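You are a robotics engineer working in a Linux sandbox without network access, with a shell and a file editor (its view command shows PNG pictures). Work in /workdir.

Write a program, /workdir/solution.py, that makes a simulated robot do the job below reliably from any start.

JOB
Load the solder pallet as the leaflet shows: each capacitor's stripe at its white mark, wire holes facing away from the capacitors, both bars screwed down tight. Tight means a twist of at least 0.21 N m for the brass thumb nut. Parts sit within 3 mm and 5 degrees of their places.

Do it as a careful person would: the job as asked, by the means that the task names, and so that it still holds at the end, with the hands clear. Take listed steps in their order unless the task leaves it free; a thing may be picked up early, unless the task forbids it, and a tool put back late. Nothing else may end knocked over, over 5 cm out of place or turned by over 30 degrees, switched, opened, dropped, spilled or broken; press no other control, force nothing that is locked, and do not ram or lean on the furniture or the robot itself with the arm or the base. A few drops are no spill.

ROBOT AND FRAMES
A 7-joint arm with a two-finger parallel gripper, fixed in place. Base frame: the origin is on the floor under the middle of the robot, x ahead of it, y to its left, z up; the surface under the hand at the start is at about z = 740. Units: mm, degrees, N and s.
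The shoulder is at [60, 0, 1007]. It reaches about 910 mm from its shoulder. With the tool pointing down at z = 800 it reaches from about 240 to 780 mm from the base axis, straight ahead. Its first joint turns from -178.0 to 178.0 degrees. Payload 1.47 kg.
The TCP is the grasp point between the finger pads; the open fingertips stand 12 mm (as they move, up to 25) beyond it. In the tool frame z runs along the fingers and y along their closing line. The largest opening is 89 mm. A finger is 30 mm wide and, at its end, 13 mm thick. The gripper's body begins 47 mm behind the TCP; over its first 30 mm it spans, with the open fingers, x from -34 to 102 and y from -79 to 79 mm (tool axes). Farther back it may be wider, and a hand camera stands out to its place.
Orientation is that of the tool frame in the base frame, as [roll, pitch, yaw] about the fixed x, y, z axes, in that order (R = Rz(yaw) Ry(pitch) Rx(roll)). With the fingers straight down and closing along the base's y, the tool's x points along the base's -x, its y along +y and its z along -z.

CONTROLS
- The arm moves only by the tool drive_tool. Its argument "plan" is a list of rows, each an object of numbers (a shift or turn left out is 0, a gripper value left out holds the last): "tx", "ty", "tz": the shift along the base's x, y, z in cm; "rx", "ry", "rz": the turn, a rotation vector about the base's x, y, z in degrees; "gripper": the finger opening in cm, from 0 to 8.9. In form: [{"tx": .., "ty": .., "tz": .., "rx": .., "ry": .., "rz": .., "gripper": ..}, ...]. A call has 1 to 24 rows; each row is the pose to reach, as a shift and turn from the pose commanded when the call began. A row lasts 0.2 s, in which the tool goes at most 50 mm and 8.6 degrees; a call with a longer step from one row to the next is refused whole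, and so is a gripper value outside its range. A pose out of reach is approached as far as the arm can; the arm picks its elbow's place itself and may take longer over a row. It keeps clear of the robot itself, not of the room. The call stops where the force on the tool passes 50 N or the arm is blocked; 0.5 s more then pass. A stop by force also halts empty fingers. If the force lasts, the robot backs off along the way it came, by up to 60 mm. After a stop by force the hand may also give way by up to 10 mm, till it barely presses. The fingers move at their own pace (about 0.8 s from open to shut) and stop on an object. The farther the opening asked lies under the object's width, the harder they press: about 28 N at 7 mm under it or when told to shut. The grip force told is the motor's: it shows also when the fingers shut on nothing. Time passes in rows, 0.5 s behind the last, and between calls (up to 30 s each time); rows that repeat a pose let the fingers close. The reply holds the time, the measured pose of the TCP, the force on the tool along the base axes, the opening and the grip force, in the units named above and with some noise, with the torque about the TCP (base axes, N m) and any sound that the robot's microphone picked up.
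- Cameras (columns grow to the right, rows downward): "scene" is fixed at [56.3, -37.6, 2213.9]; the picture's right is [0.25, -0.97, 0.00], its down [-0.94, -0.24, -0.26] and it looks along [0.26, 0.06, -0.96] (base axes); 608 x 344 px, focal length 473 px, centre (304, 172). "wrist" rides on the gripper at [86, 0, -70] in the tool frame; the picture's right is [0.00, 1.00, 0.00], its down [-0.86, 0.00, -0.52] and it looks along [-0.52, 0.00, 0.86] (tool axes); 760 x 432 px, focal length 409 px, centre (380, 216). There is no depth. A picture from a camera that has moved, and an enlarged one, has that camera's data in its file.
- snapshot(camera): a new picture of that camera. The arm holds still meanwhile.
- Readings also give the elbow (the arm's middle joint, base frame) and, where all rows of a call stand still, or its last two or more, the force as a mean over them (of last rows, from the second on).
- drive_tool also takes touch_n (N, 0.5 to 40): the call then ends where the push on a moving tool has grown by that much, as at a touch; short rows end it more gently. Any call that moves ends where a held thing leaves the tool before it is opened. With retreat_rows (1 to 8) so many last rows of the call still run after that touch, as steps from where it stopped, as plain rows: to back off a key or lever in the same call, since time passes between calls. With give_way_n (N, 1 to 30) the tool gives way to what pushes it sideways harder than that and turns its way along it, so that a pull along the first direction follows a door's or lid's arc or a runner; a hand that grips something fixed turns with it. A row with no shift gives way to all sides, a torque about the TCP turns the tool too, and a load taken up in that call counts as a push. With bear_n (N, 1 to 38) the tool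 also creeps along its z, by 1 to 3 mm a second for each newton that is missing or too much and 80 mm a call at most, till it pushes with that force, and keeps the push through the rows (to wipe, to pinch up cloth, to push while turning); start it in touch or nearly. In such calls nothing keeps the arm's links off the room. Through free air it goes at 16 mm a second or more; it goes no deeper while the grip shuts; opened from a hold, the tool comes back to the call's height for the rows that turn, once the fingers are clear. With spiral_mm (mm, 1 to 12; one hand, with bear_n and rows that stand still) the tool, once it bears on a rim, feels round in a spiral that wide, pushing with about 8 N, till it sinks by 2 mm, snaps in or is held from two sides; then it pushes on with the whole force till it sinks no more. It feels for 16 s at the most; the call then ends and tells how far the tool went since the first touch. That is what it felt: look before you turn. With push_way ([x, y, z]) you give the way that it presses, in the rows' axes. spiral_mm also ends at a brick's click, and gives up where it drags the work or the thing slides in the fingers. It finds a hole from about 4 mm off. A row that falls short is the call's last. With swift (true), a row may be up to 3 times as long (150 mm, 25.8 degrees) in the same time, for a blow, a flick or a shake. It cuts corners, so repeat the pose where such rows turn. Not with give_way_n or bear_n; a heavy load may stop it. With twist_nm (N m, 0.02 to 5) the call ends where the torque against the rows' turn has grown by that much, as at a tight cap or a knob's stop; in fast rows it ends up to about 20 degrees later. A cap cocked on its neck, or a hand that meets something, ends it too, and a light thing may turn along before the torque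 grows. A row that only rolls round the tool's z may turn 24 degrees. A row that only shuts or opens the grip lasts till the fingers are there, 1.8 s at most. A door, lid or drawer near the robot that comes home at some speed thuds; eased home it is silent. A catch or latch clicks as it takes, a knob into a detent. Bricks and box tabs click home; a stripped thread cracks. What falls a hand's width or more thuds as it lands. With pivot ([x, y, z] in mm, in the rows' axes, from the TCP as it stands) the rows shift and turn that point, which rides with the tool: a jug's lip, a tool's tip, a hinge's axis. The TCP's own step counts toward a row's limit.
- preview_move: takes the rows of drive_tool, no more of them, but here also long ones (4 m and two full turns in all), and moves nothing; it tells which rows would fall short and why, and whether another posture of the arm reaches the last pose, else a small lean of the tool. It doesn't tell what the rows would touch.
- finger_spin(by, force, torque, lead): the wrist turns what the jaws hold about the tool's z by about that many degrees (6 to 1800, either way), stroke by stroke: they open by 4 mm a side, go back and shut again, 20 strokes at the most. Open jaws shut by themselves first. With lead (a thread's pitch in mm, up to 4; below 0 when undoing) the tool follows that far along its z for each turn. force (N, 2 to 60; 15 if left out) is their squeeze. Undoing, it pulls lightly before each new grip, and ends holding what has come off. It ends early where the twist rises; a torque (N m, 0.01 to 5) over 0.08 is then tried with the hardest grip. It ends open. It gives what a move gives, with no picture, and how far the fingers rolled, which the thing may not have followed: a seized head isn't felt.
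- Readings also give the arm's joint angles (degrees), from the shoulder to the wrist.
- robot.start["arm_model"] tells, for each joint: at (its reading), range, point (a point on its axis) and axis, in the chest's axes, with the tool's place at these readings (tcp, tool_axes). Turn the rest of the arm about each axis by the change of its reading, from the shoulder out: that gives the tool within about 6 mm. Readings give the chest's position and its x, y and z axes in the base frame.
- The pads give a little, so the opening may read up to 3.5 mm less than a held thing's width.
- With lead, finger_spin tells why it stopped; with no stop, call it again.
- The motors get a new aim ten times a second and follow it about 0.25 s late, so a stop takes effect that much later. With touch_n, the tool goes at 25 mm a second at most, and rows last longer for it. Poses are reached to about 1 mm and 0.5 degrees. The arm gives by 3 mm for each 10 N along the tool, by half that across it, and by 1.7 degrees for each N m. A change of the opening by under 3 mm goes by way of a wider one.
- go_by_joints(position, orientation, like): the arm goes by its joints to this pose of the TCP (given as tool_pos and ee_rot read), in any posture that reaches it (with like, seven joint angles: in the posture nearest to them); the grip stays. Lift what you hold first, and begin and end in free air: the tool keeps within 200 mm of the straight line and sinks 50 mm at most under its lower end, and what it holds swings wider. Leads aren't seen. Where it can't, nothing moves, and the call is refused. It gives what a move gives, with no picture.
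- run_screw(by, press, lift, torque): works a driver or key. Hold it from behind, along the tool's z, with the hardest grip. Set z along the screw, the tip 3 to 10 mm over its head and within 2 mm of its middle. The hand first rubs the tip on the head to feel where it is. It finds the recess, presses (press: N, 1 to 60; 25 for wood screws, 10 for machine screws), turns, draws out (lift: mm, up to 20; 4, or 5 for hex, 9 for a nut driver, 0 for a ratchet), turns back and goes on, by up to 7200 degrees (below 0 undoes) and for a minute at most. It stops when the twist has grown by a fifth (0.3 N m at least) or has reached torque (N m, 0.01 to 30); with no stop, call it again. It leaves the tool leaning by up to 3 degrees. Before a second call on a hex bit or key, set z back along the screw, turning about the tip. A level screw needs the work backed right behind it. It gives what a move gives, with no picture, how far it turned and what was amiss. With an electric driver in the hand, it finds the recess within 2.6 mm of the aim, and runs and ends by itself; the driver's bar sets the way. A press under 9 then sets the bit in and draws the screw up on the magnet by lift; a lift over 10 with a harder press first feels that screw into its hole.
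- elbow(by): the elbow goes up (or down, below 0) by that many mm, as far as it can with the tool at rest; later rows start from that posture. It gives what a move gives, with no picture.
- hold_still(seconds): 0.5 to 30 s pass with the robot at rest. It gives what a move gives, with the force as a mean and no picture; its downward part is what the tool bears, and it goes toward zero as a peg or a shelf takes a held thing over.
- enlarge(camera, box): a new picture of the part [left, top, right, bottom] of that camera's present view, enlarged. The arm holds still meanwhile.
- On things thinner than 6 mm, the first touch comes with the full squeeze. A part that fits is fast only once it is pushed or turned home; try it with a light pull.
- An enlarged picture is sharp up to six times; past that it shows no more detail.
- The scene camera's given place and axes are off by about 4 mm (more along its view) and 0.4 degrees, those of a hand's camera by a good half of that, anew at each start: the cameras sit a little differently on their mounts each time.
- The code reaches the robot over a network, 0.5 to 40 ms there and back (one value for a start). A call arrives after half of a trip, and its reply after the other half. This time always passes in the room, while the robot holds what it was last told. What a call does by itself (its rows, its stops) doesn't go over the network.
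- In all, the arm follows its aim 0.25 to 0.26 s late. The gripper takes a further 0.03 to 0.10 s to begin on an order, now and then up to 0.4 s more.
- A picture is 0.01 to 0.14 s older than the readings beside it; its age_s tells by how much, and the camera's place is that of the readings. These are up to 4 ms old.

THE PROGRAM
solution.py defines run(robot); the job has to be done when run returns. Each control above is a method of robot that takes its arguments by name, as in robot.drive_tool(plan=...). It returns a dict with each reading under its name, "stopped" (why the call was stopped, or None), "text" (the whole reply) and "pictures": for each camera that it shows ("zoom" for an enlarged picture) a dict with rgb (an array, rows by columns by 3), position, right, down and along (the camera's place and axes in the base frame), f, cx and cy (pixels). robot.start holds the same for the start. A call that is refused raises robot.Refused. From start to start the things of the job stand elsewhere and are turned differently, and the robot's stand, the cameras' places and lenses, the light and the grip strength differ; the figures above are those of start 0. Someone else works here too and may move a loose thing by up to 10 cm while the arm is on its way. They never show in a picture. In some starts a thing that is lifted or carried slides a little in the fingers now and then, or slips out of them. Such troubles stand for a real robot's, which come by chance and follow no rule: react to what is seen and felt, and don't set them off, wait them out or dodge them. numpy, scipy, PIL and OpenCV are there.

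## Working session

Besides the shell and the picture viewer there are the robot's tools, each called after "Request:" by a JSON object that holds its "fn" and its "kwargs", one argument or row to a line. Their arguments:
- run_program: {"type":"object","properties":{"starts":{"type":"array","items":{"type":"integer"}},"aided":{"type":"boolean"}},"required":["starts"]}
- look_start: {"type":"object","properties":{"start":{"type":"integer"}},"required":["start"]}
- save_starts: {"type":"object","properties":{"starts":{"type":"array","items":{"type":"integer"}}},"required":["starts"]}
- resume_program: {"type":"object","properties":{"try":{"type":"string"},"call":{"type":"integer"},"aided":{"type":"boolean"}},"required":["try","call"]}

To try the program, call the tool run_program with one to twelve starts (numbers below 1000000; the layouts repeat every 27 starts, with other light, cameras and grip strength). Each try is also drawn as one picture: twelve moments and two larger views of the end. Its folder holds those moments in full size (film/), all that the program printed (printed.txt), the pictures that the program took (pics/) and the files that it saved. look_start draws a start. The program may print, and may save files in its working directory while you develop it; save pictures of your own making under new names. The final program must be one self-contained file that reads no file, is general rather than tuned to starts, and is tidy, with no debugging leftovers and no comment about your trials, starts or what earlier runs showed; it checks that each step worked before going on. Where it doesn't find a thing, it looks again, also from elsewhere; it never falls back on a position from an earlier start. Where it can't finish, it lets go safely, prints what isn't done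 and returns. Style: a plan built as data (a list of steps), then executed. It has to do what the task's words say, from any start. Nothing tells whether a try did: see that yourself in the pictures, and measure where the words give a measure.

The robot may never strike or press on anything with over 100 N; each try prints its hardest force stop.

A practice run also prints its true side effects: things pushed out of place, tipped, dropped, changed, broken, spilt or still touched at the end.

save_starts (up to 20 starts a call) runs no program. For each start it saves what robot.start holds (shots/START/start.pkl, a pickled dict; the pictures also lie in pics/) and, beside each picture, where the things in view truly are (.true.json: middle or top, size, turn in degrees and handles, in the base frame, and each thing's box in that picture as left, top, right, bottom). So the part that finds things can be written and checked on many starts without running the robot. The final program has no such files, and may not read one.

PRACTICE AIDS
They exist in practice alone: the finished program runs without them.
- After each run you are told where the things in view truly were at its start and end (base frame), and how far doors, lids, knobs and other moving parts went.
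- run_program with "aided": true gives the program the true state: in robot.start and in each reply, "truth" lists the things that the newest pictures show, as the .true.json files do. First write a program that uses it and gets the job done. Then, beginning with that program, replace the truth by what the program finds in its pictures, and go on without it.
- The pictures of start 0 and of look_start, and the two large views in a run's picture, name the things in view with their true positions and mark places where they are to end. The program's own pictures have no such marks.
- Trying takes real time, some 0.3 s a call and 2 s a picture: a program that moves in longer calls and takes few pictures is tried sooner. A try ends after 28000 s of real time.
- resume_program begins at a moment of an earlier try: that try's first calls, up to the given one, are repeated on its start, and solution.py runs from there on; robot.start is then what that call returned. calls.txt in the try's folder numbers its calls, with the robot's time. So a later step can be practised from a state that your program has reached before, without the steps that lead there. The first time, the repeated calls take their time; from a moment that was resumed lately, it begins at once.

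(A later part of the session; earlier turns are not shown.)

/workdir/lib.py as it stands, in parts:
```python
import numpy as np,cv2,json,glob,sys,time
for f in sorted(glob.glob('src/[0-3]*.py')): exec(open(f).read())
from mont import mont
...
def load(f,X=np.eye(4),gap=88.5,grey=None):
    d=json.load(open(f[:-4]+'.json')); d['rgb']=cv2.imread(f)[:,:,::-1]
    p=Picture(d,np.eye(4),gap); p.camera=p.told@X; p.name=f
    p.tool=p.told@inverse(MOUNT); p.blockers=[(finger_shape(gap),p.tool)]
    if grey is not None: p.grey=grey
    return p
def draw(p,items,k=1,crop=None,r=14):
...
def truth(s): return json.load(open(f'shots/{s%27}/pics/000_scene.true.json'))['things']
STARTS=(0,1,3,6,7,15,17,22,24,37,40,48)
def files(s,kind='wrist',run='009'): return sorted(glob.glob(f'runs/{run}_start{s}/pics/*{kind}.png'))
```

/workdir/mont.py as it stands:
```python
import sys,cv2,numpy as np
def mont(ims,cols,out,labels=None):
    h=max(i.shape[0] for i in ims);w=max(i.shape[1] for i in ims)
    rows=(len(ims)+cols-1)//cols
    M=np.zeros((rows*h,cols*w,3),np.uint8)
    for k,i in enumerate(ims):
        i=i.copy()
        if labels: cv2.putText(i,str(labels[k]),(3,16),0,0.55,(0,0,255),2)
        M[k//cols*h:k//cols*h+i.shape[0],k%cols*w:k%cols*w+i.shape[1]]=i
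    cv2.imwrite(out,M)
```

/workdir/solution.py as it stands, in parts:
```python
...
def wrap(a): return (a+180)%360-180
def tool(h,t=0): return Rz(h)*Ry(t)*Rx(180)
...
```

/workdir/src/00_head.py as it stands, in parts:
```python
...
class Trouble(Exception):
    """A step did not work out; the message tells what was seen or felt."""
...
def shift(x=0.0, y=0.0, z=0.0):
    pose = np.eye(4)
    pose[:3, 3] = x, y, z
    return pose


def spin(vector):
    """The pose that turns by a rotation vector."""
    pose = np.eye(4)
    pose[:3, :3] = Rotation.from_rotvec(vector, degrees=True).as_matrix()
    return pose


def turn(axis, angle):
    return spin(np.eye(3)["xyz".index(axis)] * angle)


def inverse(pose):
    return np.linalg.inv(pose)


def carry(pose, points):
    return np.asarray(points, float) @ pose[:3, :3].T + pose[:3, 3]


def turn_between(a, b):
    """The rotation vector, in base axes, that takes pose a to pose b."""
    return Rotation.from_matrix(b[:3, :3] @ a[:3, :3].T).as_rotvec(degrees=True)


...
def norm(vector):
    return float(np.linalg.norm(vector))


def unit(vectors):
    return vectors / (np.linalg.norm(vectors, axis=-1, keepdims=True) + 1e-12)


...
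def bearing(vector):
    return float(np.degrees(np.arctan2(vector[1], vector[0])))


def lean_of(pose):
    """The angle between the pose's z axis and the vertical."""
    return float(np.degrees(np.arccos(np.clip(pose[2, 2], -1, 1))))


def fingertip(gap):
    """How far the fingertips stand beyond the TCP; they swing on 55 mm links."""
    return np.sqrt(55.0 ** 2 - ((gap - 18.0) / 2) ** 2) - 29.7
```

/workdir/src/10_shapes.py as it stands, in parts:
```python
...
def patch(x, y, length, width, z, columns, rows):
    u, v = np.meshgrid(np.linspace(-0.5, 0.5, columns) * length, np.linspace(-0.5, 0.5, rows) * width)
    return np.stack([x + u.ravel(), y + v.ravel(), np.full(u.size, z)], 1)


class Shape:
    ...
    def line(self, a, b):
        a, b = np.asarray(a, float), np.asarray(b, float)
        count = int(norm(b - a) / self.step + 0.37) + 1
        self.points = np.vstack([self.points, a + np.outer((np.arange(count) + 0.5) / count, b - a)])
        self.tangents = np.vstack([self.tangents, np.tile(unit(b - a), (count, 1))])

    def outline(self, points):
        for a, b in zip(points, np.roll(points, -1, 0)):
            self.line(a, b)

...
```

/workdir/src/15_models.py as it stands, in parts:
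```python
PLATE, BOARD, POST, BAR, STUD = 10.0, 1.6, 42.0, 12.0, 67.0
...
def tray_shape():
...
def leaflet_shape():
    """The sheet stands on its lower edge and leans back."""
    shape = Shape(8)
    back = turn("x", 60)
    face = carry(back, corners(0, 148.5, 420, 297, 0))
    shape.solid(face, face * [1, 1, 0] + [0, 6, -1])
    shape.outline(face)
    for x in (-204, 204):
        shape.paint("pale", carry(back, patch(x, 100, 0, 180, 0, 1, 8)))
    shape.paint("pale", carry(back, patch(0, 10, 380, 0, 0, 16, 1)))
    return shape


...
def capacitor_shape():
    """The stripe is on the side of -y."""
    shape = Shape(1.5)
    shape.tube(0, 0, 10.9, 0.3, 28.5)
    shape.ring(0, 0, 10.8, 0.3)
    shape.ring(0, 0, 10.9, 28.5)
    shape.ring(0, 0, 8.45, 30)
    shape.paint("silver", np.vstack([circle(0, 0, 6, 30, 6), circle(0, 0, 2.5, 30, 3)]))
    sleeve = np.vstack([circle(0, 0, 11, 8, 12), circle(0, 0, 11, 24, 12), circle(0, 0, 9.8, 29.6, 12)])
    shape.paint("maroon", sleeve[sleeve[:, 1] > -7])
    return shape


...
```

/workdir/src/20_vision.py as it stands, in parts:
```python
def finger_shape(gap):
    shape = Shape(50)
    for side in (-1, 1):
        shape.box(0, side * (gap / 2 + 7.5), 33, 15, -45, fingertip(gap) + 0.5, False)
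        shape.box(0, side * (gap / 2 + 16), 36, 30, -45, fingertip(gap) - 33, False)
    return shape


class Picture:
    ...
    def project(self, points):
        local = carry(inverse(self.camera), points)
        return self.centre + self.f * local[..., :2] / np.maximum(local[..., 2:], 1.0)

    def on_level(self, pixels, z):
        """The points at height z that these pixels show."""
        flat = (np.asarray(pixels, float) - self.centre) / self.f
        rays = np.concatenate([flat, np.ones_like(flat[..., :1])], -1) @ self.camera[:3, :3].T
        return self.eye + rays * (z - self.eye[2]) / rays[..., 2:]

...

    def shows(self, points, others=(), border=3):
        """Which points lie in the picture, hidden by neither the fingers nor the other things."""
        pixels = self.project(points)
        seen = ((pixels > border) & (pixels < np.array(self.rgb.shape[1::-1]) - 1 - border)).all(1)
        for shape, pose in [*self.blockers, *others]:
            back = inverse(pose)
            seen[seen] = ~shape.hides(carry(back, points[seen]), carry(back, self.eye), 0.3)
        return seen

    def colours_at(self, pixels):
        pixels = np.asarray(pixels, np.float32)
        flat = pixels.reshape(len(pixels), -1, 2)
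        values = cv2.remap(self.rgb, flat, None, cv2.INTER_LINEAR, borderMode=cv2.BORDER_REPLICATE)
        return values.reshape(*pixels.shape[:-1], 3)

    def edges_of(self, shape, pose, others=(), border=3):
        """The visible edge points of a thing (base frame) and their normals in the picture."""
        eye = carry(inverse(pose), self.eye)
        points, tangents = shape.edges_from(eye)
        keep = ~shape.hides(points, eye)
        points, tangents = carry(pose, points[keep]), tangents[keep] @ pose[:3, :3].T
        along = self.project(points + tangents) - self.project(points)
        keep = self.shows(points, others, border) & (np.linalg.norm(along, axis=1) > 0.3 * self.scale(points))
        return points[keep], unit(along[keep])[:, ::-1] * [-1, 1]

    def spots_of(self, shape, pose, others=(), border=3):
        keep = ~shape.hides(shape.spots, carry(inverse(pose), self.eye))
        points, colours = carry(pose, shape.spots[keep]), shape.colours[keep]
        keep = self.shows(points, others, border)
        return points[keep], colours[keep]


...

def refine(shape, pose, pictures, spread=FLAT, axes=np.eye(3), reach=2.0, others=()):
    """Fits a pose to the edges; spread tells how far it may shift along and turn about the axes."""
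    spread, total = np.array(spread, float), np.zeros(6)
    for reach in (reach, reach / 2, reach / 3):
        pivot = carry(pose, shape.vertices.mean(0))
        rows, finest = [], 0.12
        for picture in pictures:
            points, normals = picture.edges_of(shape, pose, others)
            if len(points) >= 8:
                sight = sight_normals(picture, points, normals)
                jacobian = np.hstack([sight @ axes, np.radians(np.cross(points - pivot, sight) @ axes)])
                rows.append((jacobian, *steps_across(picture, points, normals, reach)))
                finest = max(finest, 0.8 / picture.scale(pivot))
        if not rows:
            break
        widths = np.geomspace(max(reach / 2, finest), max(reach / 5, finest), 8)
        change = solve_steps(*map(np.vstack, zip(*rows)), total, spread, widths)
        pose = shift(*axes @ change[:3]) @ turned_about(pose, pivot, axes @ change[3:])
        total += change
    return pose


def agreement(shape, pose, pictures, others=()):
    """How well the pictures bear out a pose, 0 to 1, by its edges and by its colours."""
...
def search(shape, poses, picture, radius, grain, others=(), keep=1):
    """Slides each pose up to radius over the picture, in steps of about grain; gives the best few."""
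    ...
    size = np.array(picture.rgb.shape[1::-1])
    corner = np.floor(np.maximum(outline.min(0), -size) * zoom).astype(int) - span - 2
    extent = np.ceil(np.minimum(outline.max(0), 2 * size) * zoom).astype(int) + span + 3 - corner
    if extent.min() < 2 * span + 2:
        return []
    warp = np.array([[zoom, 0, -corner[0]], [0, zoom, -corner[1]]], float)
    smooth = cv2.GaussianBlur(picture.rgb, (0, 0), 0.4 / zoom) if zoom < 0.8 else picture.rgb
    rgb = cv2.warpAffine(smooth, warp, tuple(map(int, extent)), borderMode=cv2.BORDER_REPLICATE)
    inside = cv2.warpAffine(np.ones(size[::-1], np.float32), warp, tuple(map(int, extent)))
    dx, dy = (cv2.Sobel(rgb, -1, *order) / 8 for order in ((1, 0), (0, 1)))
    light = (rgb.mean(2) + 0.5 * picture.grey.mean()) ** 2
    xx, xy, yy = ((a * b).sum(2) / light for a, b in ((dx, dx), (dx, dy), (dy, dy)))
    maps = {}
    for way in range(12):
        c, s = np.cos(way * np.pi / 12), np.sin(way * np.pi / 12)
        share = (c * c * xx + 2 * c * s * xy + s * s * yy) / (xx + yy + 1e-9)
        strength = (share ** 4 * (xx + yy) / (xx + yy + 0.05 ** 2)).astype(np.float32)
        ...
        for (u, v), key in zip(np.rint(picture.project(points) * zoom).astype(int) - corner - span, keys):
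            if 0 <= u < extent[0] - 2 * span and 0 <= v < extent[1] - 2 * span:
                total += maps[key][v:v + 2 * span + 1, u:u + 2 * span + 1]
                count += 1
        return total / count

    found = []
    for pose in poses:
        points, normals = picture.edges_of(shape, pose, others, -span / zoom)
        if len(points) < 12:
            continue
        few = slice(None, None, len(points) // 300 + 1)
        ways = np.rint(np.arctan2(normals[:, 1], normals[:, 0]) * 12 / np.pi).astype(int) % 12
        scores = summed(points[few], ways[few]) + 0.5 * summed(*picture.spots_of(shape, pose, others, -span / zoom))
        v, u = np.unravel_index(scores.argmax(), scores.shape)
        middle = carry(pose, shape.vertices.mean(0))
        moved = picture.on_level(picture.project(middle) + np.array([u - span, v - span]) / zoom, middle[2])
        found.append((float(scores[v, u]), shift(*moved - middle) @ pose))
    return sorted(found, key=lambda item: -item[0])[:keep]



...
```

```bash
cd /workdir
cat > src/17_colour.py <<'E'


# ---------------------------------------------------------------- pictures and matching

# Hue, saturation and brightness of each colour, as (none, full, full, none); the pallet's brightness is 1.
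ANY = (-999, -998, 998, 999)
COLOURS = {
    "grey": (ANY, (-2, -1, 0.25, 0.35), (0.5, 0.7, 1.4, 1.7)),
    "pale": (ANY, (-2, -1, 0.27, 0.4), (0.9, 1.25, 98, 99)),
    "dark": (ANY, ANY, (-2, -1, 0.7, 1.0)),
    "black": (ANY, (-2, -1, 0.22, 0.35), (-2, -1, 0.75, 1.15)),
    "red": ((-25, -12, 12, 20), (0.3, 0.5, 2, 3), (0.3, 0.5, 98, 99)),
    "maroon": ((-45, -25, 22, 36), (0.08, 0.2, 0.7, 0.85), (-2, -1, 1.2, 1.7)),
    "orange": ((10, 17, 31, 37), (0.35, 0.5, 2, 3), (0.5, 0.9, 98, 99)),
    "yellow": ((26, 34, 62, 75), (0.3, 0.5, 2, 3), ANY),
    "lime": ((85, 102, 136, 152), (0.15, 0.33, 2, 3), ANY),
    "green": ((115, 132, 160, 180), (0.1, 0.3, 2, 3), ANY),
    "blue": ((206, 214, 240, 260), (0.17, 0.36, 2, 3), ANY),
}


def likeness(rgb, colour, grey):
    """How much each pixel looks like a colour, 0 to 1; grey is the pallet's colour in this light."""
    balanced = (rgb * np.array([1.04, 1.0, 0.88]) / grey).astype(np.float32)
    hsv = cv2.cvtColor(balanced.reshape(1, -1, 3), cv2.COLOR_RGB2HSV).reshape(rgb.shape)
    hsv[..., 0] = (hsv[..., 0] + 60) % 360 - 60
    return np.prod([np.interp(hsv[..., i], bounds, (0, 1, 1, 0)) for i, bounds in enumerate(COLOURS[colour])],
                   axis=0, dtype=np.float32)
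E
sed -i 's/"silver"/"pale"/; s/"brass"/"yellow"/' src/15_models.py
cat > src/30_arm.py <<'E'


# ---------------------------------------------------------------- the arm

def tool_pose(position, heading, swing=(0, 0, 0)):
    """The tool pointing down with its camera's side towards heading, then swung by a rotation vector."""
    return shift(*position) @ spin(swing) @ turn("z", heading) @ turn("x", 180)


def heading_and_swing(pose):
    swing = unit(np.cross(-UP, pose[:3, 2])) * (180 - lean_of(pose))
    return bearing((spin(-swing) @ pose)[:3, 0]), swing


def azimuth(pose):
    return bearing(pose[:3, 3] - SHOULDER)


def rows_for(poses, start, gap=None):
    rows = []
    for pose in poses:
        values = [*(pose[:3, 3] - start[:3, 3]) / 10, *turn_between(start, pose)]
        rows.append(dict(zip(("tx", "ty", "tz", "rx", "ry", "rz"), map(float, values))))
        if gap is not None:
            rows[-1]["gripper"] = float(np.clip(gap, 0, 89)) / 10
    return rows


class Arm:
    """The robot's controls, with the newest readings."""

    def __init__(self, robot):
        self.robot = robot
        self.note(robot.start)

    def note(self, reply):
        self.reply, self.gap = reply, reply["finger_gap"]
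        self.tool = shift(*reply["tool_pos"])
        self.tool[:3, :3] = Rotation.from_euler("xyz", reply["ee_rot"], degrees=True).as_matrix()

    def call(self, control, **arguments):
        try:
            reply = getattr(self.robot, control)(**arguments)
        except self.robot.Refused as refusal:
            raise Trouble(f"{control} was refused: {refusal}") from refusal
        if "tool_pos" in reply:
            self.note(reply)
        debug_call(self, control, arguments, reply)  # debug
        return reply

    def drive(self, poses, gap=None, **how):
        """Drives through the poses; gives the reason if it was stopped on the way."""
        start = self.tool
        while poses:
            chunk, poses = poses[:24], poses[24:]
            stopped = self.call("drive_tool", plan=rows_for(chunk, start, gap), **how)["stopped"]
            if stopped:
                return stopped
            start = chunk[-1]
        return None

    def route(self, goals, step=45.0, turn_step=7.5):
        """Poses on straight lines through the goals, turning the way that the last joint allows."""
        poses, start = [], self.tool
        heading, swing = heading_and_swing(start)
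        free = azimuth(start) - self.reply["joint angles"][6]
        heading = free + wrap(heading - free)
        for goal in goals:
            new_heading, new_swing = heading_and_swing(goal)
            new_heading = heading + wrap(new_heading - heading)
            if abs(new_heading - azimuth(goal)) > 184:
                new_heading = azimuth(goal) + wrap(new_heading - azimuth(goal))
            way = goal[:3, 3] - start[:3, 3]
            count = int(max(norm(way) / step, np.hypot(new_heading - heading, norm(new_swing - swing)) / turn_step)) + 1
            poses += [tool_pose(start[:3, 3] + t * way, heading + t * (new_heading - heading), swing + t * (new_swing - swing))
                      for t in np.arange(1, count + 1) / count]
            start, heading, swing = goal, new_heading, new_swing
        return poses

    def move(self, *goals, gap=None, rest=3, step=45.0):
        poses = self.route(goals, step)
        stopped = self.drive(poses + poses[-1:] * rest, gap)
        if stopped or norm(self.tool[:3, 3] - goals[-1][:3, 3]) > 12:
            raise Trouble(f"the arm did not get there: {stopped}")

    def settle(self, goal, within=0.35):
        """Corrects what the last move left over."""
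        for _ in range(4):
            if norm((self.tool[:3, 3] - goal[:3, 3]) * [1, 1, 0.4]) < within and norm(turn_between(self.tool, goal)) < within:
                break
            self.move(goal, rest=1)

    def feel(self, goal, force, step=1.5):
        """Moves slowly to the goal; tells whether a touch ended the move."""
        return self.drive(self.route([goal], step, step), touch_n=force) is not None

    def set_gap(self, gap):
        self.drive([self.tool] * 2, gap)
E
cat > src/05_debug.py <<'E'


import time as _time, pickle as _pickle  # debug
_log = open("log.txt", "w") if __name__ != "__offline__" else None  # debug
def log(*words):  # debug
    text = " ".join(np.array2string(np.round(w, 2), suppress_small=True, max_line_width=200) if isinstance(w, np.ndarray) else f"{w:.2f}" if isinstance(w, float) else str(w) for w in words)  # debug
    print(text, file=_log, flush=True)  # debug
def brief(pose):  # debug
    return "(%.1f %.1f %.1f | %.1f lean %.1f)" % (*pose[:3, 3], bearing(pose[:3, 0]), min(lean_of(pose), 180 - lean_of(pose)) if abs(lean_of(pose) - 90) > 25 and pose[2, 2] < 0 else lean_of(pose))  # debug
_calls = [0]  # debug
def debug_call(arm, control, arguments, reply):  # debug
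    _calls[0] += 1  # debug
    extra = {k: v for k, v in arguments.items() if k not in ("plan", "box", "camera")}  # debug
    text = reply.get("text", "")  # debug
    sound = [line for line in text.splitlines() if "sound" in line or "hear" in line]  # debug
    log("   #%d" % _calls[0], reply.get("clock"), control, len(arguments.get("plan", [])), extra or "", brief(arm.tool), "gap", arm.gap, "F", reply.get("force"), "q", np.round(reply.get("joint angles", [0])).astype(int), reply.get("stopped") or "", sound or "", text.replace("\n", "; ") if control in ("finger_spin", "go_by_joints") or "spiral_mm" in arguments else "")  # debug
E
cat > build.py <<'E'
import glob,sys,re
final='final' in sys.argv
extra=[a for a in sys.argv[1:] if a.endswith('.py')]
fs=sorted(glob.glob('src/*.py'))
s=''.join(open(f).read() for f in fs if not(final and 'debug' in f))+''.join('\n\n'+open(f).read() for f in extra)
if final: s=''.join(l for l in s.splitlines(True) if not l.rstrip().endswith('# debug'))
open('solution.py','w').write(s); compile(s,'solution.py','exec'); print(len(s.splitlines()),'lines')
E
sed -i "s/^for f in sorted(glob.glob('src\/\[0-3\]\*.py')): exec(open(f).read())/__name__,_n='__offline__',__name__\nfor f in sorted(glob.glob('src\/*.py')): exec(compile(open(f).read(),f,'exec'))\n__name__=_n/" lib.py
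cat > x1.py <<'E'
def run(robot):
    a=Arm(robot)
    PAL=shift(478,19.3,740)@turn('z',-90)
    a.move(tool_pose([478,-12,900],-90),gap=40)
    S=carry(PAL,[31,0,67])
    # finger outline: heading -90 -> closing along base x; approach the stud along +x
    for g in (40,):
      for d in (2,5,8,12,16,22,28,34,40,46):
        tip=fingertip(g); z=S[2]-d+tip
        P0=tool_pose([S[0]-g/2-(24 if d<20 else 42),S[1],z],-90)
        a.move(P0); a.settle(P0)
        hit=a.feel(shift(x=24 if d<20 else 36)@P0,2,1.0)
        log('OUT g',a.gap,'d',d,'hit',hit,'thick',S[0]-3-a.tool[0,3]-a.gap/2,'F',a.reply['force'])
        a.move(P0,rest=0)
    a.move(shift(z=70)@a.tool)
    # finger width: heading 0 -> closing along y; one finger in line with stud
    for d in (3,12,25,40):
        g=40; z=S[2]-d+fingertip(g)
        P0=tool_pose([S[0]-32,S[1]+g/2+(3 if d<20 else 8),z],0)
        a.move(shift(z=50)@P0,P0); a.settle(P0)
        hit=a.feel(shift(x=24)@P0,2,1.0)
        log('WIDTH d',d,'hit',hit,'half',S[0]-3-a.tool[0,3],'F',a.reply['force'])
        a.move(P0,shift(z=50)@P0,rest=0)
    def shot():
        a.call('snapshot',camera='wrist')
    def carry_to(part,G,width,seat,rim,force=8,opening=14):
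        P=part@G
        a.move(shift(z=90)@a.tool,shift(z=90)@P,shift(z=60)@P,gap=width+opening); shot()
        a.move(shift(z=25)@P); a.settle(shift(z=25)@P)
        log('pick touch',a.feel(P,5,4))
        a.set_gap(width-8); log('GAP',a.gap,a.reply['grasp_force']); shot()
        H=inverse(a.tool)@part; H[1,3]=(inverse(P)@part)[1,3]
        Q=seat@inverse(H)
        a.move(shift(z=80)@a.tool,shift(z=80)@Q,shift(z=rim+12)@Q); shot()
        a.move(shift(z=rim+2)@Q); a.settle(shift(z=rim+2)@Q)
        hit=a.feel(shift(z=-4)@Q,force,1.0)
        log('SEAT',hit,a.tool[:3,3]-Q[:3,3],a.reply['force'],a.reply['torque'])
        return Q
    def leave(width):
        a.set_gap(width+8); a.move(shift(z=60)@a.tool); shot()
    def grasp(centre,h,width,tipz): return tool_pose([centre[0],centre[1],tipz+fingertip(width)],h)
    B=PAL@shift(69,56,10)
    carry_to(shift(511.9,-223.4,740)@turn('z',85.5),grasp((3,0),0,26,10),26,B,4); leave(26)
    carry_to(shift(451.4,305.4,752)@turn('z',33.1),grasp((0,0),0,50,16),50,B@shift(-38,0,1.6),7); leave(50)
    carry_to(shift(578.2,219.3,752)@turn('z',-145.3),grasp((0,0),180,22,14),22,B@shift(39,18,1.6),7); leave(22)
    carry_to(shift(642.6,-7.8,740)@turn('z',76.6),grasp((0,0),90,26,8.5),26,B@shift(39,-25,1.6),6); leave(26)
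    carry_to(shift(592.1,-314.2,740)@turn('z',-3.9),grasp((0,0),90,24,2),24,PAL@shift(31,0,42),25); leave(24)
    Q=carry_to(shift(315.8,118.2,740)@turn('z',-90),grasp((0,0),90,27.5,7),27.5,PAL@shift(31,0,54),13,force=4)
    shot()
    for i in range(4):
        r=a.call('finger_spin',by=720 if i==0 else 1800,force=15,torque=0.3,lead=1.0); shot()
    a.move(shift(z=60)@a.tool); shot()
E
python build.py x1.py
```

```text
745 lines
```

Request:
{"fn": "run_program", "kwargs": {
  "starts": [0]
}}

```text
start 0: the program ran to its end; ended at 476 s after 228 calls; force stops 0; side effects: none; picture: runs/010_start0/film.png
truly, at the start (base frame, mm): small circuit board middle [371.0, -371.0, 753.0], turned -74.0 degrees; small circuit board middle [401.0, -216.0, 753.0], turned -98.0 degrees; small circuit board middle [497.0, -423.0, 753.0], turned -99.0 degrees; small circuit board middle [511.0, -223.0, 753.0], turned 86.0 degrees; blue power relay middle [669.0, 437.0, 755.0], turned 100.0 degrees; blue power relay middle [405.0, 469.0, 755.0], turned -66.0 degrees; black power relay middle [319.0, 387.0, 755.0], turned -26.0 degrees; black power relay middle [451.0, 306.0, 767.0], turned 33.0 degrees; capacitor middle [597.0, 303.0, 767.0], turned -70.0 degrees; capacitor middle [577.0, 220.0, 767.0], turned -147.0 degrees; capacitor middle [518.0, 290.0, 767.0], turned 82.0 degrees; capacitor middle [368.0, 243.0, 767.0], turned -49.0 degrees; terminal block middle [478.0, 471.0, 750.0], turned -164.0 degrees; terminal block middle [642.0, -7.0, 750.0], turned 77.0 degrees; terminal block middle [660.0, 41.0, 750.0], turned -140.0 degrees; terminal block middle [544.0, 473.0, 750.0], turned -173.0 degrees
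truly, at the end (base frame, mm): small circuit board middle [371.0, -371.0, 753.0], turned -74.0 degrees; small circuit board middle [401.0, -216.0, 753.0], turned -98.0 degrees; small circuit board middle [497.0, -423.0, 753.0], turned -99.0 degrees; small circuit board middle [533.0, -48.0, 764.0], turned -90.0 degrees; blue power relay middle [669.0, 437.0, 755.0], turned 100.0 degrees; blue power relay middle [405.0, 469.0, 755.0], turned -66.0 degrees; black power relay middle [319.0, 387.0, 755.0], turned -26.0 degrees; black power relay middle [533.0, -10.0, 768.0], turned -90.0 degrees; capacitor middle [597.0, 303.0, 767.0], turned -70.0 degrees; capacitor middle [551.0, -87.0, 768.0], turned -92.0 degrees; capacitor middle [518.0, 290.0, 767.0], turned 82.0 degrees; capacitor middle [368.0, 243.0, 767.0], turned -49.0 degrees; terminal block middle [478.0, 471.0, 750.0], turned -164.0 degrees; terminal block middle [507.0, -88.0, 763.0], turned -90.0 degrees; terminal block middle [544.0, 473.0, 750.0], turned -173.0 degrees; hold-down bar middle [663.0, -279.0, 746.0], turned -7.0 degrees
```

```bash
cd /workdir && grep -v '^   #' runs/010_start0/log.txt; grep -n 'finger_spin' runs/010_start0/log.txt | cut -c1-900; grep -c . runs/010_start0/log.txt; grep -i 'sound\|click' runs/010_start0/log.txt | cut -c1-250 | head; ls runs/010_start0/pics/*.png | wc -l
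```

```text
OUT g 39.50 d 2 hit True thick 11.95 F [-2.0, -0.6, 0.3]
OUT g 39.50 d 5 hit True thick 13.55 F [-1.1, 0.0, 0.3]
OUT g 39.40 d 8 hit True thick 13.40 F [-1.2, 0.4, -0.4]
OUT g 39.80 d 12 hit True thick 13.40 F [-1.4, 0.5, -0.6]
OUT g 39.50 d 16 hit True thick 13.75 F [-1.8, 0.5, 0.1]
OUT g 40.00 d 22 hit True thick 16.20 F [0.4, 0.1, 0.0]
OUT g 39.50 d 28 hit True thick 16.75 F [-0.8, 0.4, 0.5]
OUT g 39.80 d 34 hit True thick 16.90 F [-0.1, 0.8, -0.8]
OUT g 39.60 d 40 hit True thick 17.40 F [-0.2, 1.1, -0.3]
OUT g 40.00 d 46 hit True thick 38.10 F [0.0, -0.1, 0.0]
WIDTH d 3 hit True half 15.60 F [-0.4, 0.6, 0.9]
WIDTH d 12 hit True half 15.90 F [-1.0, -0.1, 0.4]
WIDTH d 25 hit True half 18.80 F [0.9, 0.5, 0.9]
WIDTH d 40 hit True half 19.00 F [-1.0, 0.1, 0.0]
pick touch False
GAP 26.20 27.80
SEAT True [-0.42  0.31  3.5 ] [-0.5, 0.0, -0.9] [-0.01, 0.02, 0.02]
pick touch False
GAP 50.00 27.50
SEAT True [-0.03  0.08  6.5 ] [-0.1, -0.4, 0.0] [-0.02, -0.02, -0.01]
pick touch False
GAP 21.80 27.20
SEAT True [-0.27  0.36  1.3 ] [-0.3, -0.6, 0.6] [-0.01, 0.01, 0.0]
pick touch False
GAP 25.90 27.80
SEAT True [0.82 0.88 7.3 ] [-0.1, 0.7, 1.9] [0.01, 0.01, 0.02]
pick touch False
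GAP 24.10 27.50
SEAT True [-0.53  0.05  1.41] [-1.4, 0.2, -1.4] [0.03, 0.03, -0.01]
pick touch False
GAP 27.30 27.80
SEAT True [-0.3   0.43  7.1 ] [-0.9, 0.1, 0.4] [0.01, 0.03, 0.01]
251:   #219 356.70 finger_spin 0 {'by': 720, 'force': 15, 'torque': 0.3, 'lead': 1.0} (477.2 -11.1 832.5 | 0.1 lean 0.1) gap 41.60 F [-0.1, -0.4, -0.3] q [ -1   3   0 138   0  39  -1]   clock: 356.7; tool_pos: [477.2, -11.1, 832.5]; ee_rot: [179.9, 0.0, 0.1]; force: [-0.1, -0.4, -0.3]; mean force: [-0.06, 0.13, 0.09]; torque: [0.02, 0.01, 0.0]; finger_gap: 41.6; grasp_force: 0.2; joint angles: [-1.4, 2.7, -0.1, 138.5, -0.2, 38.9, -1.4]; elbow: [127.7, -1.7, 1296.0]; chest position: [-0.0, 0.0, 1007.2]; chest axes: [[1.0, 0.0, 0.0], [0.0, 1.0, 0.0], [0.0, 0.0, 1.0]]; fingers rolled: 720.0; strokes: 6
253:   #221 419.30 finger_spin 0 {'by': 1800, 'force': 15, 'torque': 0.3, 'lead': 1.0} (477.3 -10.8 831.1 | -149.6 lean 0.1) gap 41.60 F [-0.3, 0.5, 0.6] q [  4   3  -5 138   0  39 148]   clock: 419.3; tool_pos: [477.3, -10.8, 831.1]; ee_rot: [-179.9, -0.1, -149.6]; force: [-0.3, 0.5, 0.6]; mean force: [0.02, -0.05, 0.02]; torque: [0.01, -0.01, 0.02]; finger_gap: 41.6; grasp_force: 0.0; joint angles: [3.6, 2.9, -5.0, 138.5, 0.2, 38.7, 148.1]; elbow: [127.8, 2.2, 1297.3]; chest position: [-0.0, 0.0, 1007.2]; chest axes: [[1.0, 0.0, 0.0], [0.0, 1.0, 0.0], [0.0, 0.0, 1.0]]; fingers rolled: 1050.0; strokes: 7
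255:   #223 463.30 finger_spin 0 {'by': 1800, 'force': 15, 'torque': 0.3, 'lead': 1.0} (476.6 -10.9 830.5 | 27.4 lean 0.7) gap 41.60 F [0.6, -0.7, 0.1] q [ -2   3   0 139  -1  38 -28] the twist at the wrist rose to the torque asked for  clock: 463.3; tool_pos: [476.6, -10.9, 830.5]; ee_rot: [179.4, 0.3, 27.4]; force: [0.6, -0.7, 0.1]; mean force: [-0.06, 0.08, 0.1]; torque: [0.0, 0.02, 0.02]; finger_gap: 41.6; grasp_force: 0.0; joint angles: [-1.6, 2.8, 0.3, 138.7, -1.1, 38.4, -27.8]; elbow: [124.7, -1.9, 1298.9]; chest position: [-0.0, 0.0, 1007.2]; chest axes: [[1.0, 0.0, 0.0], [0.0, 1.0, 0.0], [0.0, 0.0, 1.0]]; fingers rolled: 414.0; strokes: 5; stopped: the twist at the wrist rose to the torque asked for
257:   #225 474.80 finger_spin 0 {'by': 1800, 'force': 15, 'torque': 0.3, 'lead': 1.0} (477.0 -10.7 830.5 | 24.0 lean 0.6) gap 41.60 F [-0.1, -0.6, -0.2] q [ -2   3   0 139  -1  38 -24] the twist at the wrist rose to the torque asked for  clock: 474.8; tool_pos: [477.0, -10.7, 830.5]; ee_rot: [179.5, 0.3, 24.0]; force: [-0.1, -0.6, -0.2]; mean force: [-0.15, 0.07, 0.08]; torque: [0.0, 0.02, -0.01]; finger_gap: 41.6; grasp_force: 0.0; joint angles: [-1.5, 2.9, 0.2, 138.6, -1.0, 38.5, -24.5]; elbow: [124.7, -1.9, 1298.9]; chest position: [-0.0, 0.0, 1007.2]; chest axes: [[1.0, 0.0, 0.0], [0.0, 1.0, 0.0], [0.0, 0.0, 1.0]]; fingers rolled: 1.0; strokes: 2; stopped: the twist at the wrist rose to the torque asked for
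260
31
```

```bash
cd /workdir && python - <<'E'
import cv2,glob
from mont import mont
fs=sorted(glob.glob('runs/010_start0/pics/*wrist.png'))[1:]
mont([cv2.resize(cv2.imread(f),None,fx=.55,fy=.55,interpolation=cv2.INTER_AREA) for f in fs[:28]],4,'view/a.png',[f[-13:-10] for f in fs])
E
```

```text
(no output)
```

View /workdir/view/a.png

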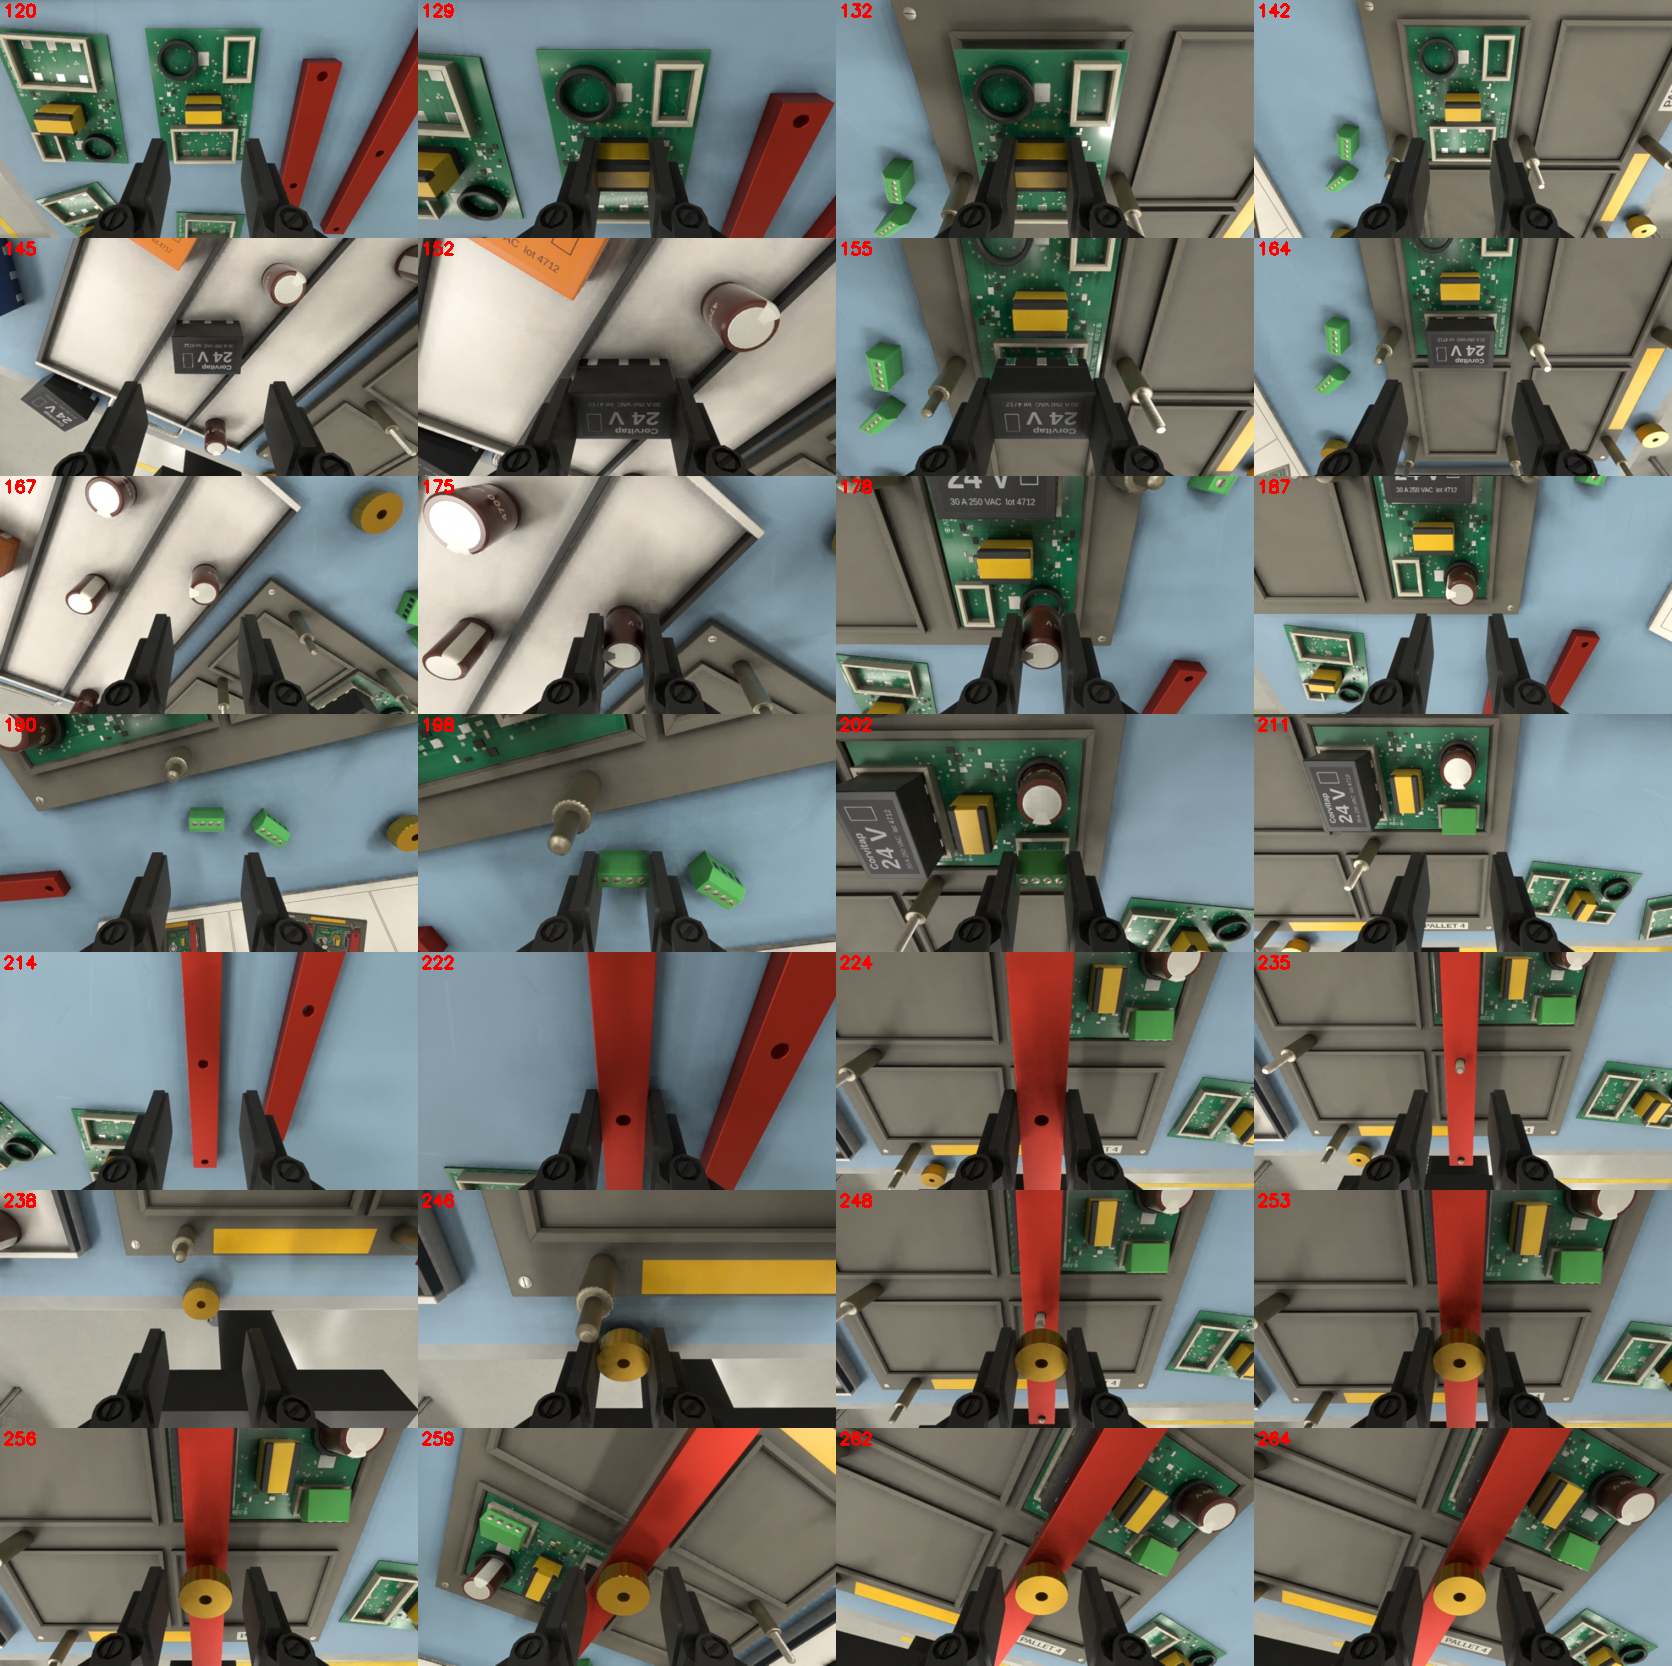

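```bash
cd /workdir
python - <<'E'
s=open('src/20_vision.py').read()
s=s.replace("""        shape.box(0, side * (gap / 2 + 7.5), 33, 15, -45, fingertip(gap) + 0.5, False)
""","""        shape.box(0, side * (gap / 2 + 7.5), 33, 14.5, -45, fingertip(gap) + 0.5, False)
""")
s=s.replace('''    def colours_at(self, pixels):''','''    def clear_of(self, others):
        """A mask of the picture without the fingers and the other things."""
        mask = np.ones(self.rgb.shape[:2], np.float32)
        for shape, pose in [*self.blockers, *others]:
            for solid in shape.solids:
                pixels = self.project(carry(pose, solid)).clip(-2e4, 2e4)
                cv2.fillConvexPoly(mask, cv2.convexHull(np.rint(pixels).astype(np.int32)), 0)
        return mask

    def colours_at(self, pixels):''')
s=s.replace("inside = cv2.warpAffine(np.ones(size[::-1], np.float32), warp,","inside = cv2.warpAffine(picture.clear_of(others), warp,")
s=s.replace("""        points, normals = picture.edges_of(shape, pose, others, -span / zoom)
""","""        points, normals = picture.edges_of(shape, pose, None)
""").replace("picture.spots_of(shape, pose, others, -span / zoom)","picture.spots_of(shape, pose, None)")
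s=s.replace('''    def shows(self, points, others=(), border=3):
        """Which points lie in the picture, hidden by neither the fingers nor the other things."""
        pixels = self.project(points)
        seen = ((pixels > border) & (pixels < np.array(self.rgb.shape[1::-1]) - 1 - border)).all(1)
''','''    def shows(self, points, others=()):
        """Which points lie in the picture, hidden by neither the fingers nor the other things."""
        if others is None:
            return np.ones(len(points), bool)
        pixels = self.project(points)
        seen = ((pixels > 3) & (pixels < np.array(self.rgb.shape[1::-1]) - 4)).all(1)
''')
s=s.replace(", others=(), border=3):",", others=()):").replace("others, border)","others)")
open('src/20_vision.py','w').write(s)
s=open('src/15_models.py').read()
s=s.replace("""    shape.outline(face)
""","""    shape.line(face[0], face[1])
    for foot, top in ((face[0], face[3]), (face[1], face[2])):
        shape.line(foot, (2 * foot + top) / 3)
""").replace("patch(x, 100, 0, 180, 0, 1, 8)","patch(x, 55, 0, 90, 0, 1, 5)")
open('src/15_models.py','w').write(s)
E
cat > t4.py <<'E'
from lib import *
import pickle
cal=pickle.load(open('cal.pkl','rb')); cal[6]=(shift(-.1,2,1.6),shift(428,119.3,740)@turn('z',-90)); greys=pickle.load(open('col.pkl','rb'))[1]
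def find_fixture(shape,pictures,yaws,others=()):
    found=[]
    for picture in pictures:
        for column in (0.25,0.5,0.75):
            middle=picture.on_level(np.array(picture.rgb.shape[1::-1])*[column,0.45],TABLE_Z)
            found+=[(s,p,picture) for s,p in search(shape,[shift(*middle)@turn('z',y) for y in yaws],picture,150,4,others)]
    fits=[]
    for s,pose,picture in sorted(found,key=lambda i:-i[0])[:6]:
        pose=search(shape,[pose@turn('z',a) for a in range(-3,4)],picture,20,2,others)[0][1]
        pose=refine(shape,pose,pictures,reach=5,others=others)
        fits.append((np.prod(agreement(shape,pose,pictures,others)),pose,s))
    return sorted(fits,key=lambda i:-i[0])
ims=[]
for s in STARTS:
    X,T=cal[s]; ps=[load(f,X,grey=greys[s]) for f in files(s)[1:8]]; it=[]
    for sh in (tray_shape(),leaflet_shape()):
        t=time.time(); f=find_fixture(sh,ps,range(-102,-77,6)); R=inverse(T)@f[0][1]; it.append((sh,f[0][1]))
        print(s,[(round(a,2),round(c,2),round(norm(b[:3,3]-f[0][1][:3,3]))) for a,b,c in f[:5]],R[:2,3].round(1),round(bearing(R[:3,0]),1),round(time.time()-t,1))
    ims.append(cv2.resize(draw(ps[4],it,r=24),None,fx=.6,fy=.6,interpolation=cv2.INTER_AREA))
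mont(ims,3,'view/a.png',STARTS)
E
python t4.py | sed 's/np.float64//g'
```

```text
0 [((0.71), 0.73, 0), ((0.71), 0.83, 0), ((0.5), 0.62, 53), ((0.34), 0.59, 70), ((0.3), 0.63, 71)] [-287.3   29.4] -0.3 2.5
0 [((0.48), 0.68, 0), ((0.48), 0.69, 9), ((0.45), 0.68, 48), ((0.45), 0.68, 49), ((0.4), 0.7, 161)] [ 49.5 134.7] 0.1 2.8
1 [((0.78), 0.71, 0), ((0.78), 0.8, 0), ((0.76), 0.59, 3), ((0.56), 0.47, 47), ((0.52), 0.64, 58)] [-297.7   19.5] -2.4 2.6
1 [((0.82), 0.74, 0), ((0.69), 0.75, 468), ((0.69), 0.77, 466), ((0.46), 0.75, 203), ((0.43), 0.73, 198)] [-90.6 283.7] 6.6 2.7
3 [((0.8), 0.8, 0), ((0.61), 0.68, 27), ((0.61), 0.66, 44), ((0.36), 0.63, 74), ((0.28), 0.55, 78)] [-295.1   36.2] -0.0 2.4
3 [((0.62), 0.67, 0), ((0.47), 0.68, 290), ((0.41), 0.71, 264), ((0.39), 0.66, 261), ((0.39), 0.69, 261)] [ 83.7 393. ] -0.4 2.6
6 [((0.16), 0.39, 0), ((0.12), 0.4, 431), ((0.12), 0.4, 425), ((0.08), 0.4, 409), ((0.08), 0.42, 426)] [116.2 -58.3] -0.1 2.9
6 [((0.75), 0.76, 0), ((0.58), 0.7, 26), ((0.55), 0.72, 31), ((0.46), 0.74, 194), ((0.4), 0.72, 433)] [-33.2 281.1] 0.8 2.9
7 [((0.77), 0.65, 0), ((0.77), 0.87, 0), ((0.57), 0.64, 43), ((0.57), 0.76, 23), ((0.3), 0.54, 84)] [-295.    35.9] -0.0 2.6
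7 [((0.52), 0.67, 0), ((0.52), 0.66, 0), ((0.49), 0.66, 73), ((0.49), 0.65, 6), ((0.47), 0.67, 19)] [-31.8 133.7] -0.0 2.7
15 [((0.75), 0.77, 0), ((0.57), 0.63, 48), ((0.57), 0.67, 21), ((0.32), 0.62, 74), ((0.31), 0.5, 74)] [-297.9   24.1] -2.1 2.5
15 [((0.68), 0.73, 0), ((0.64), 0.71, 28), ((0.44), 0.68, 331), ((0.44), 0.71, 331), ((0.4), 0.68, 334)] [ 107.6 -178.8] -0.1 2.4
17 [((0.76), 0.86, 0), ((0.76), 0.65, 0), ((0.73), 0.55, 6), ((0.57), 0.7, 46), ((0.57), 0.67, 41)] [-295.    36.2] 0.0 2.5Traceback (most recent call last):
  File "/workdir/t4.py", line 20, in <module>
    t=time.time(); f=find_fixture(sh,ps,range(-102,-77,6)); R=inverse(T)@f[0][1]; it.append((sh,f[0][1]))
                     ~~~~~~~~~~~~^^^^^^^^^^^^^^^^^^^^^^^^^
  File "/workdir/t4.py", line 12, in find_fixture
    pose=search(shape,[pose@turn('z',a) for a in range(-3,4)],picture,20,2,others)[0][1]
         ~~~~~~~~~~~~~~~~~~~~~~~~~~~~~~~~~~~~~~~~~~~~~~~~~~~~~~~~~~~~~~~~~~~~~~~~~^^^
IndexError: list index out of range
```

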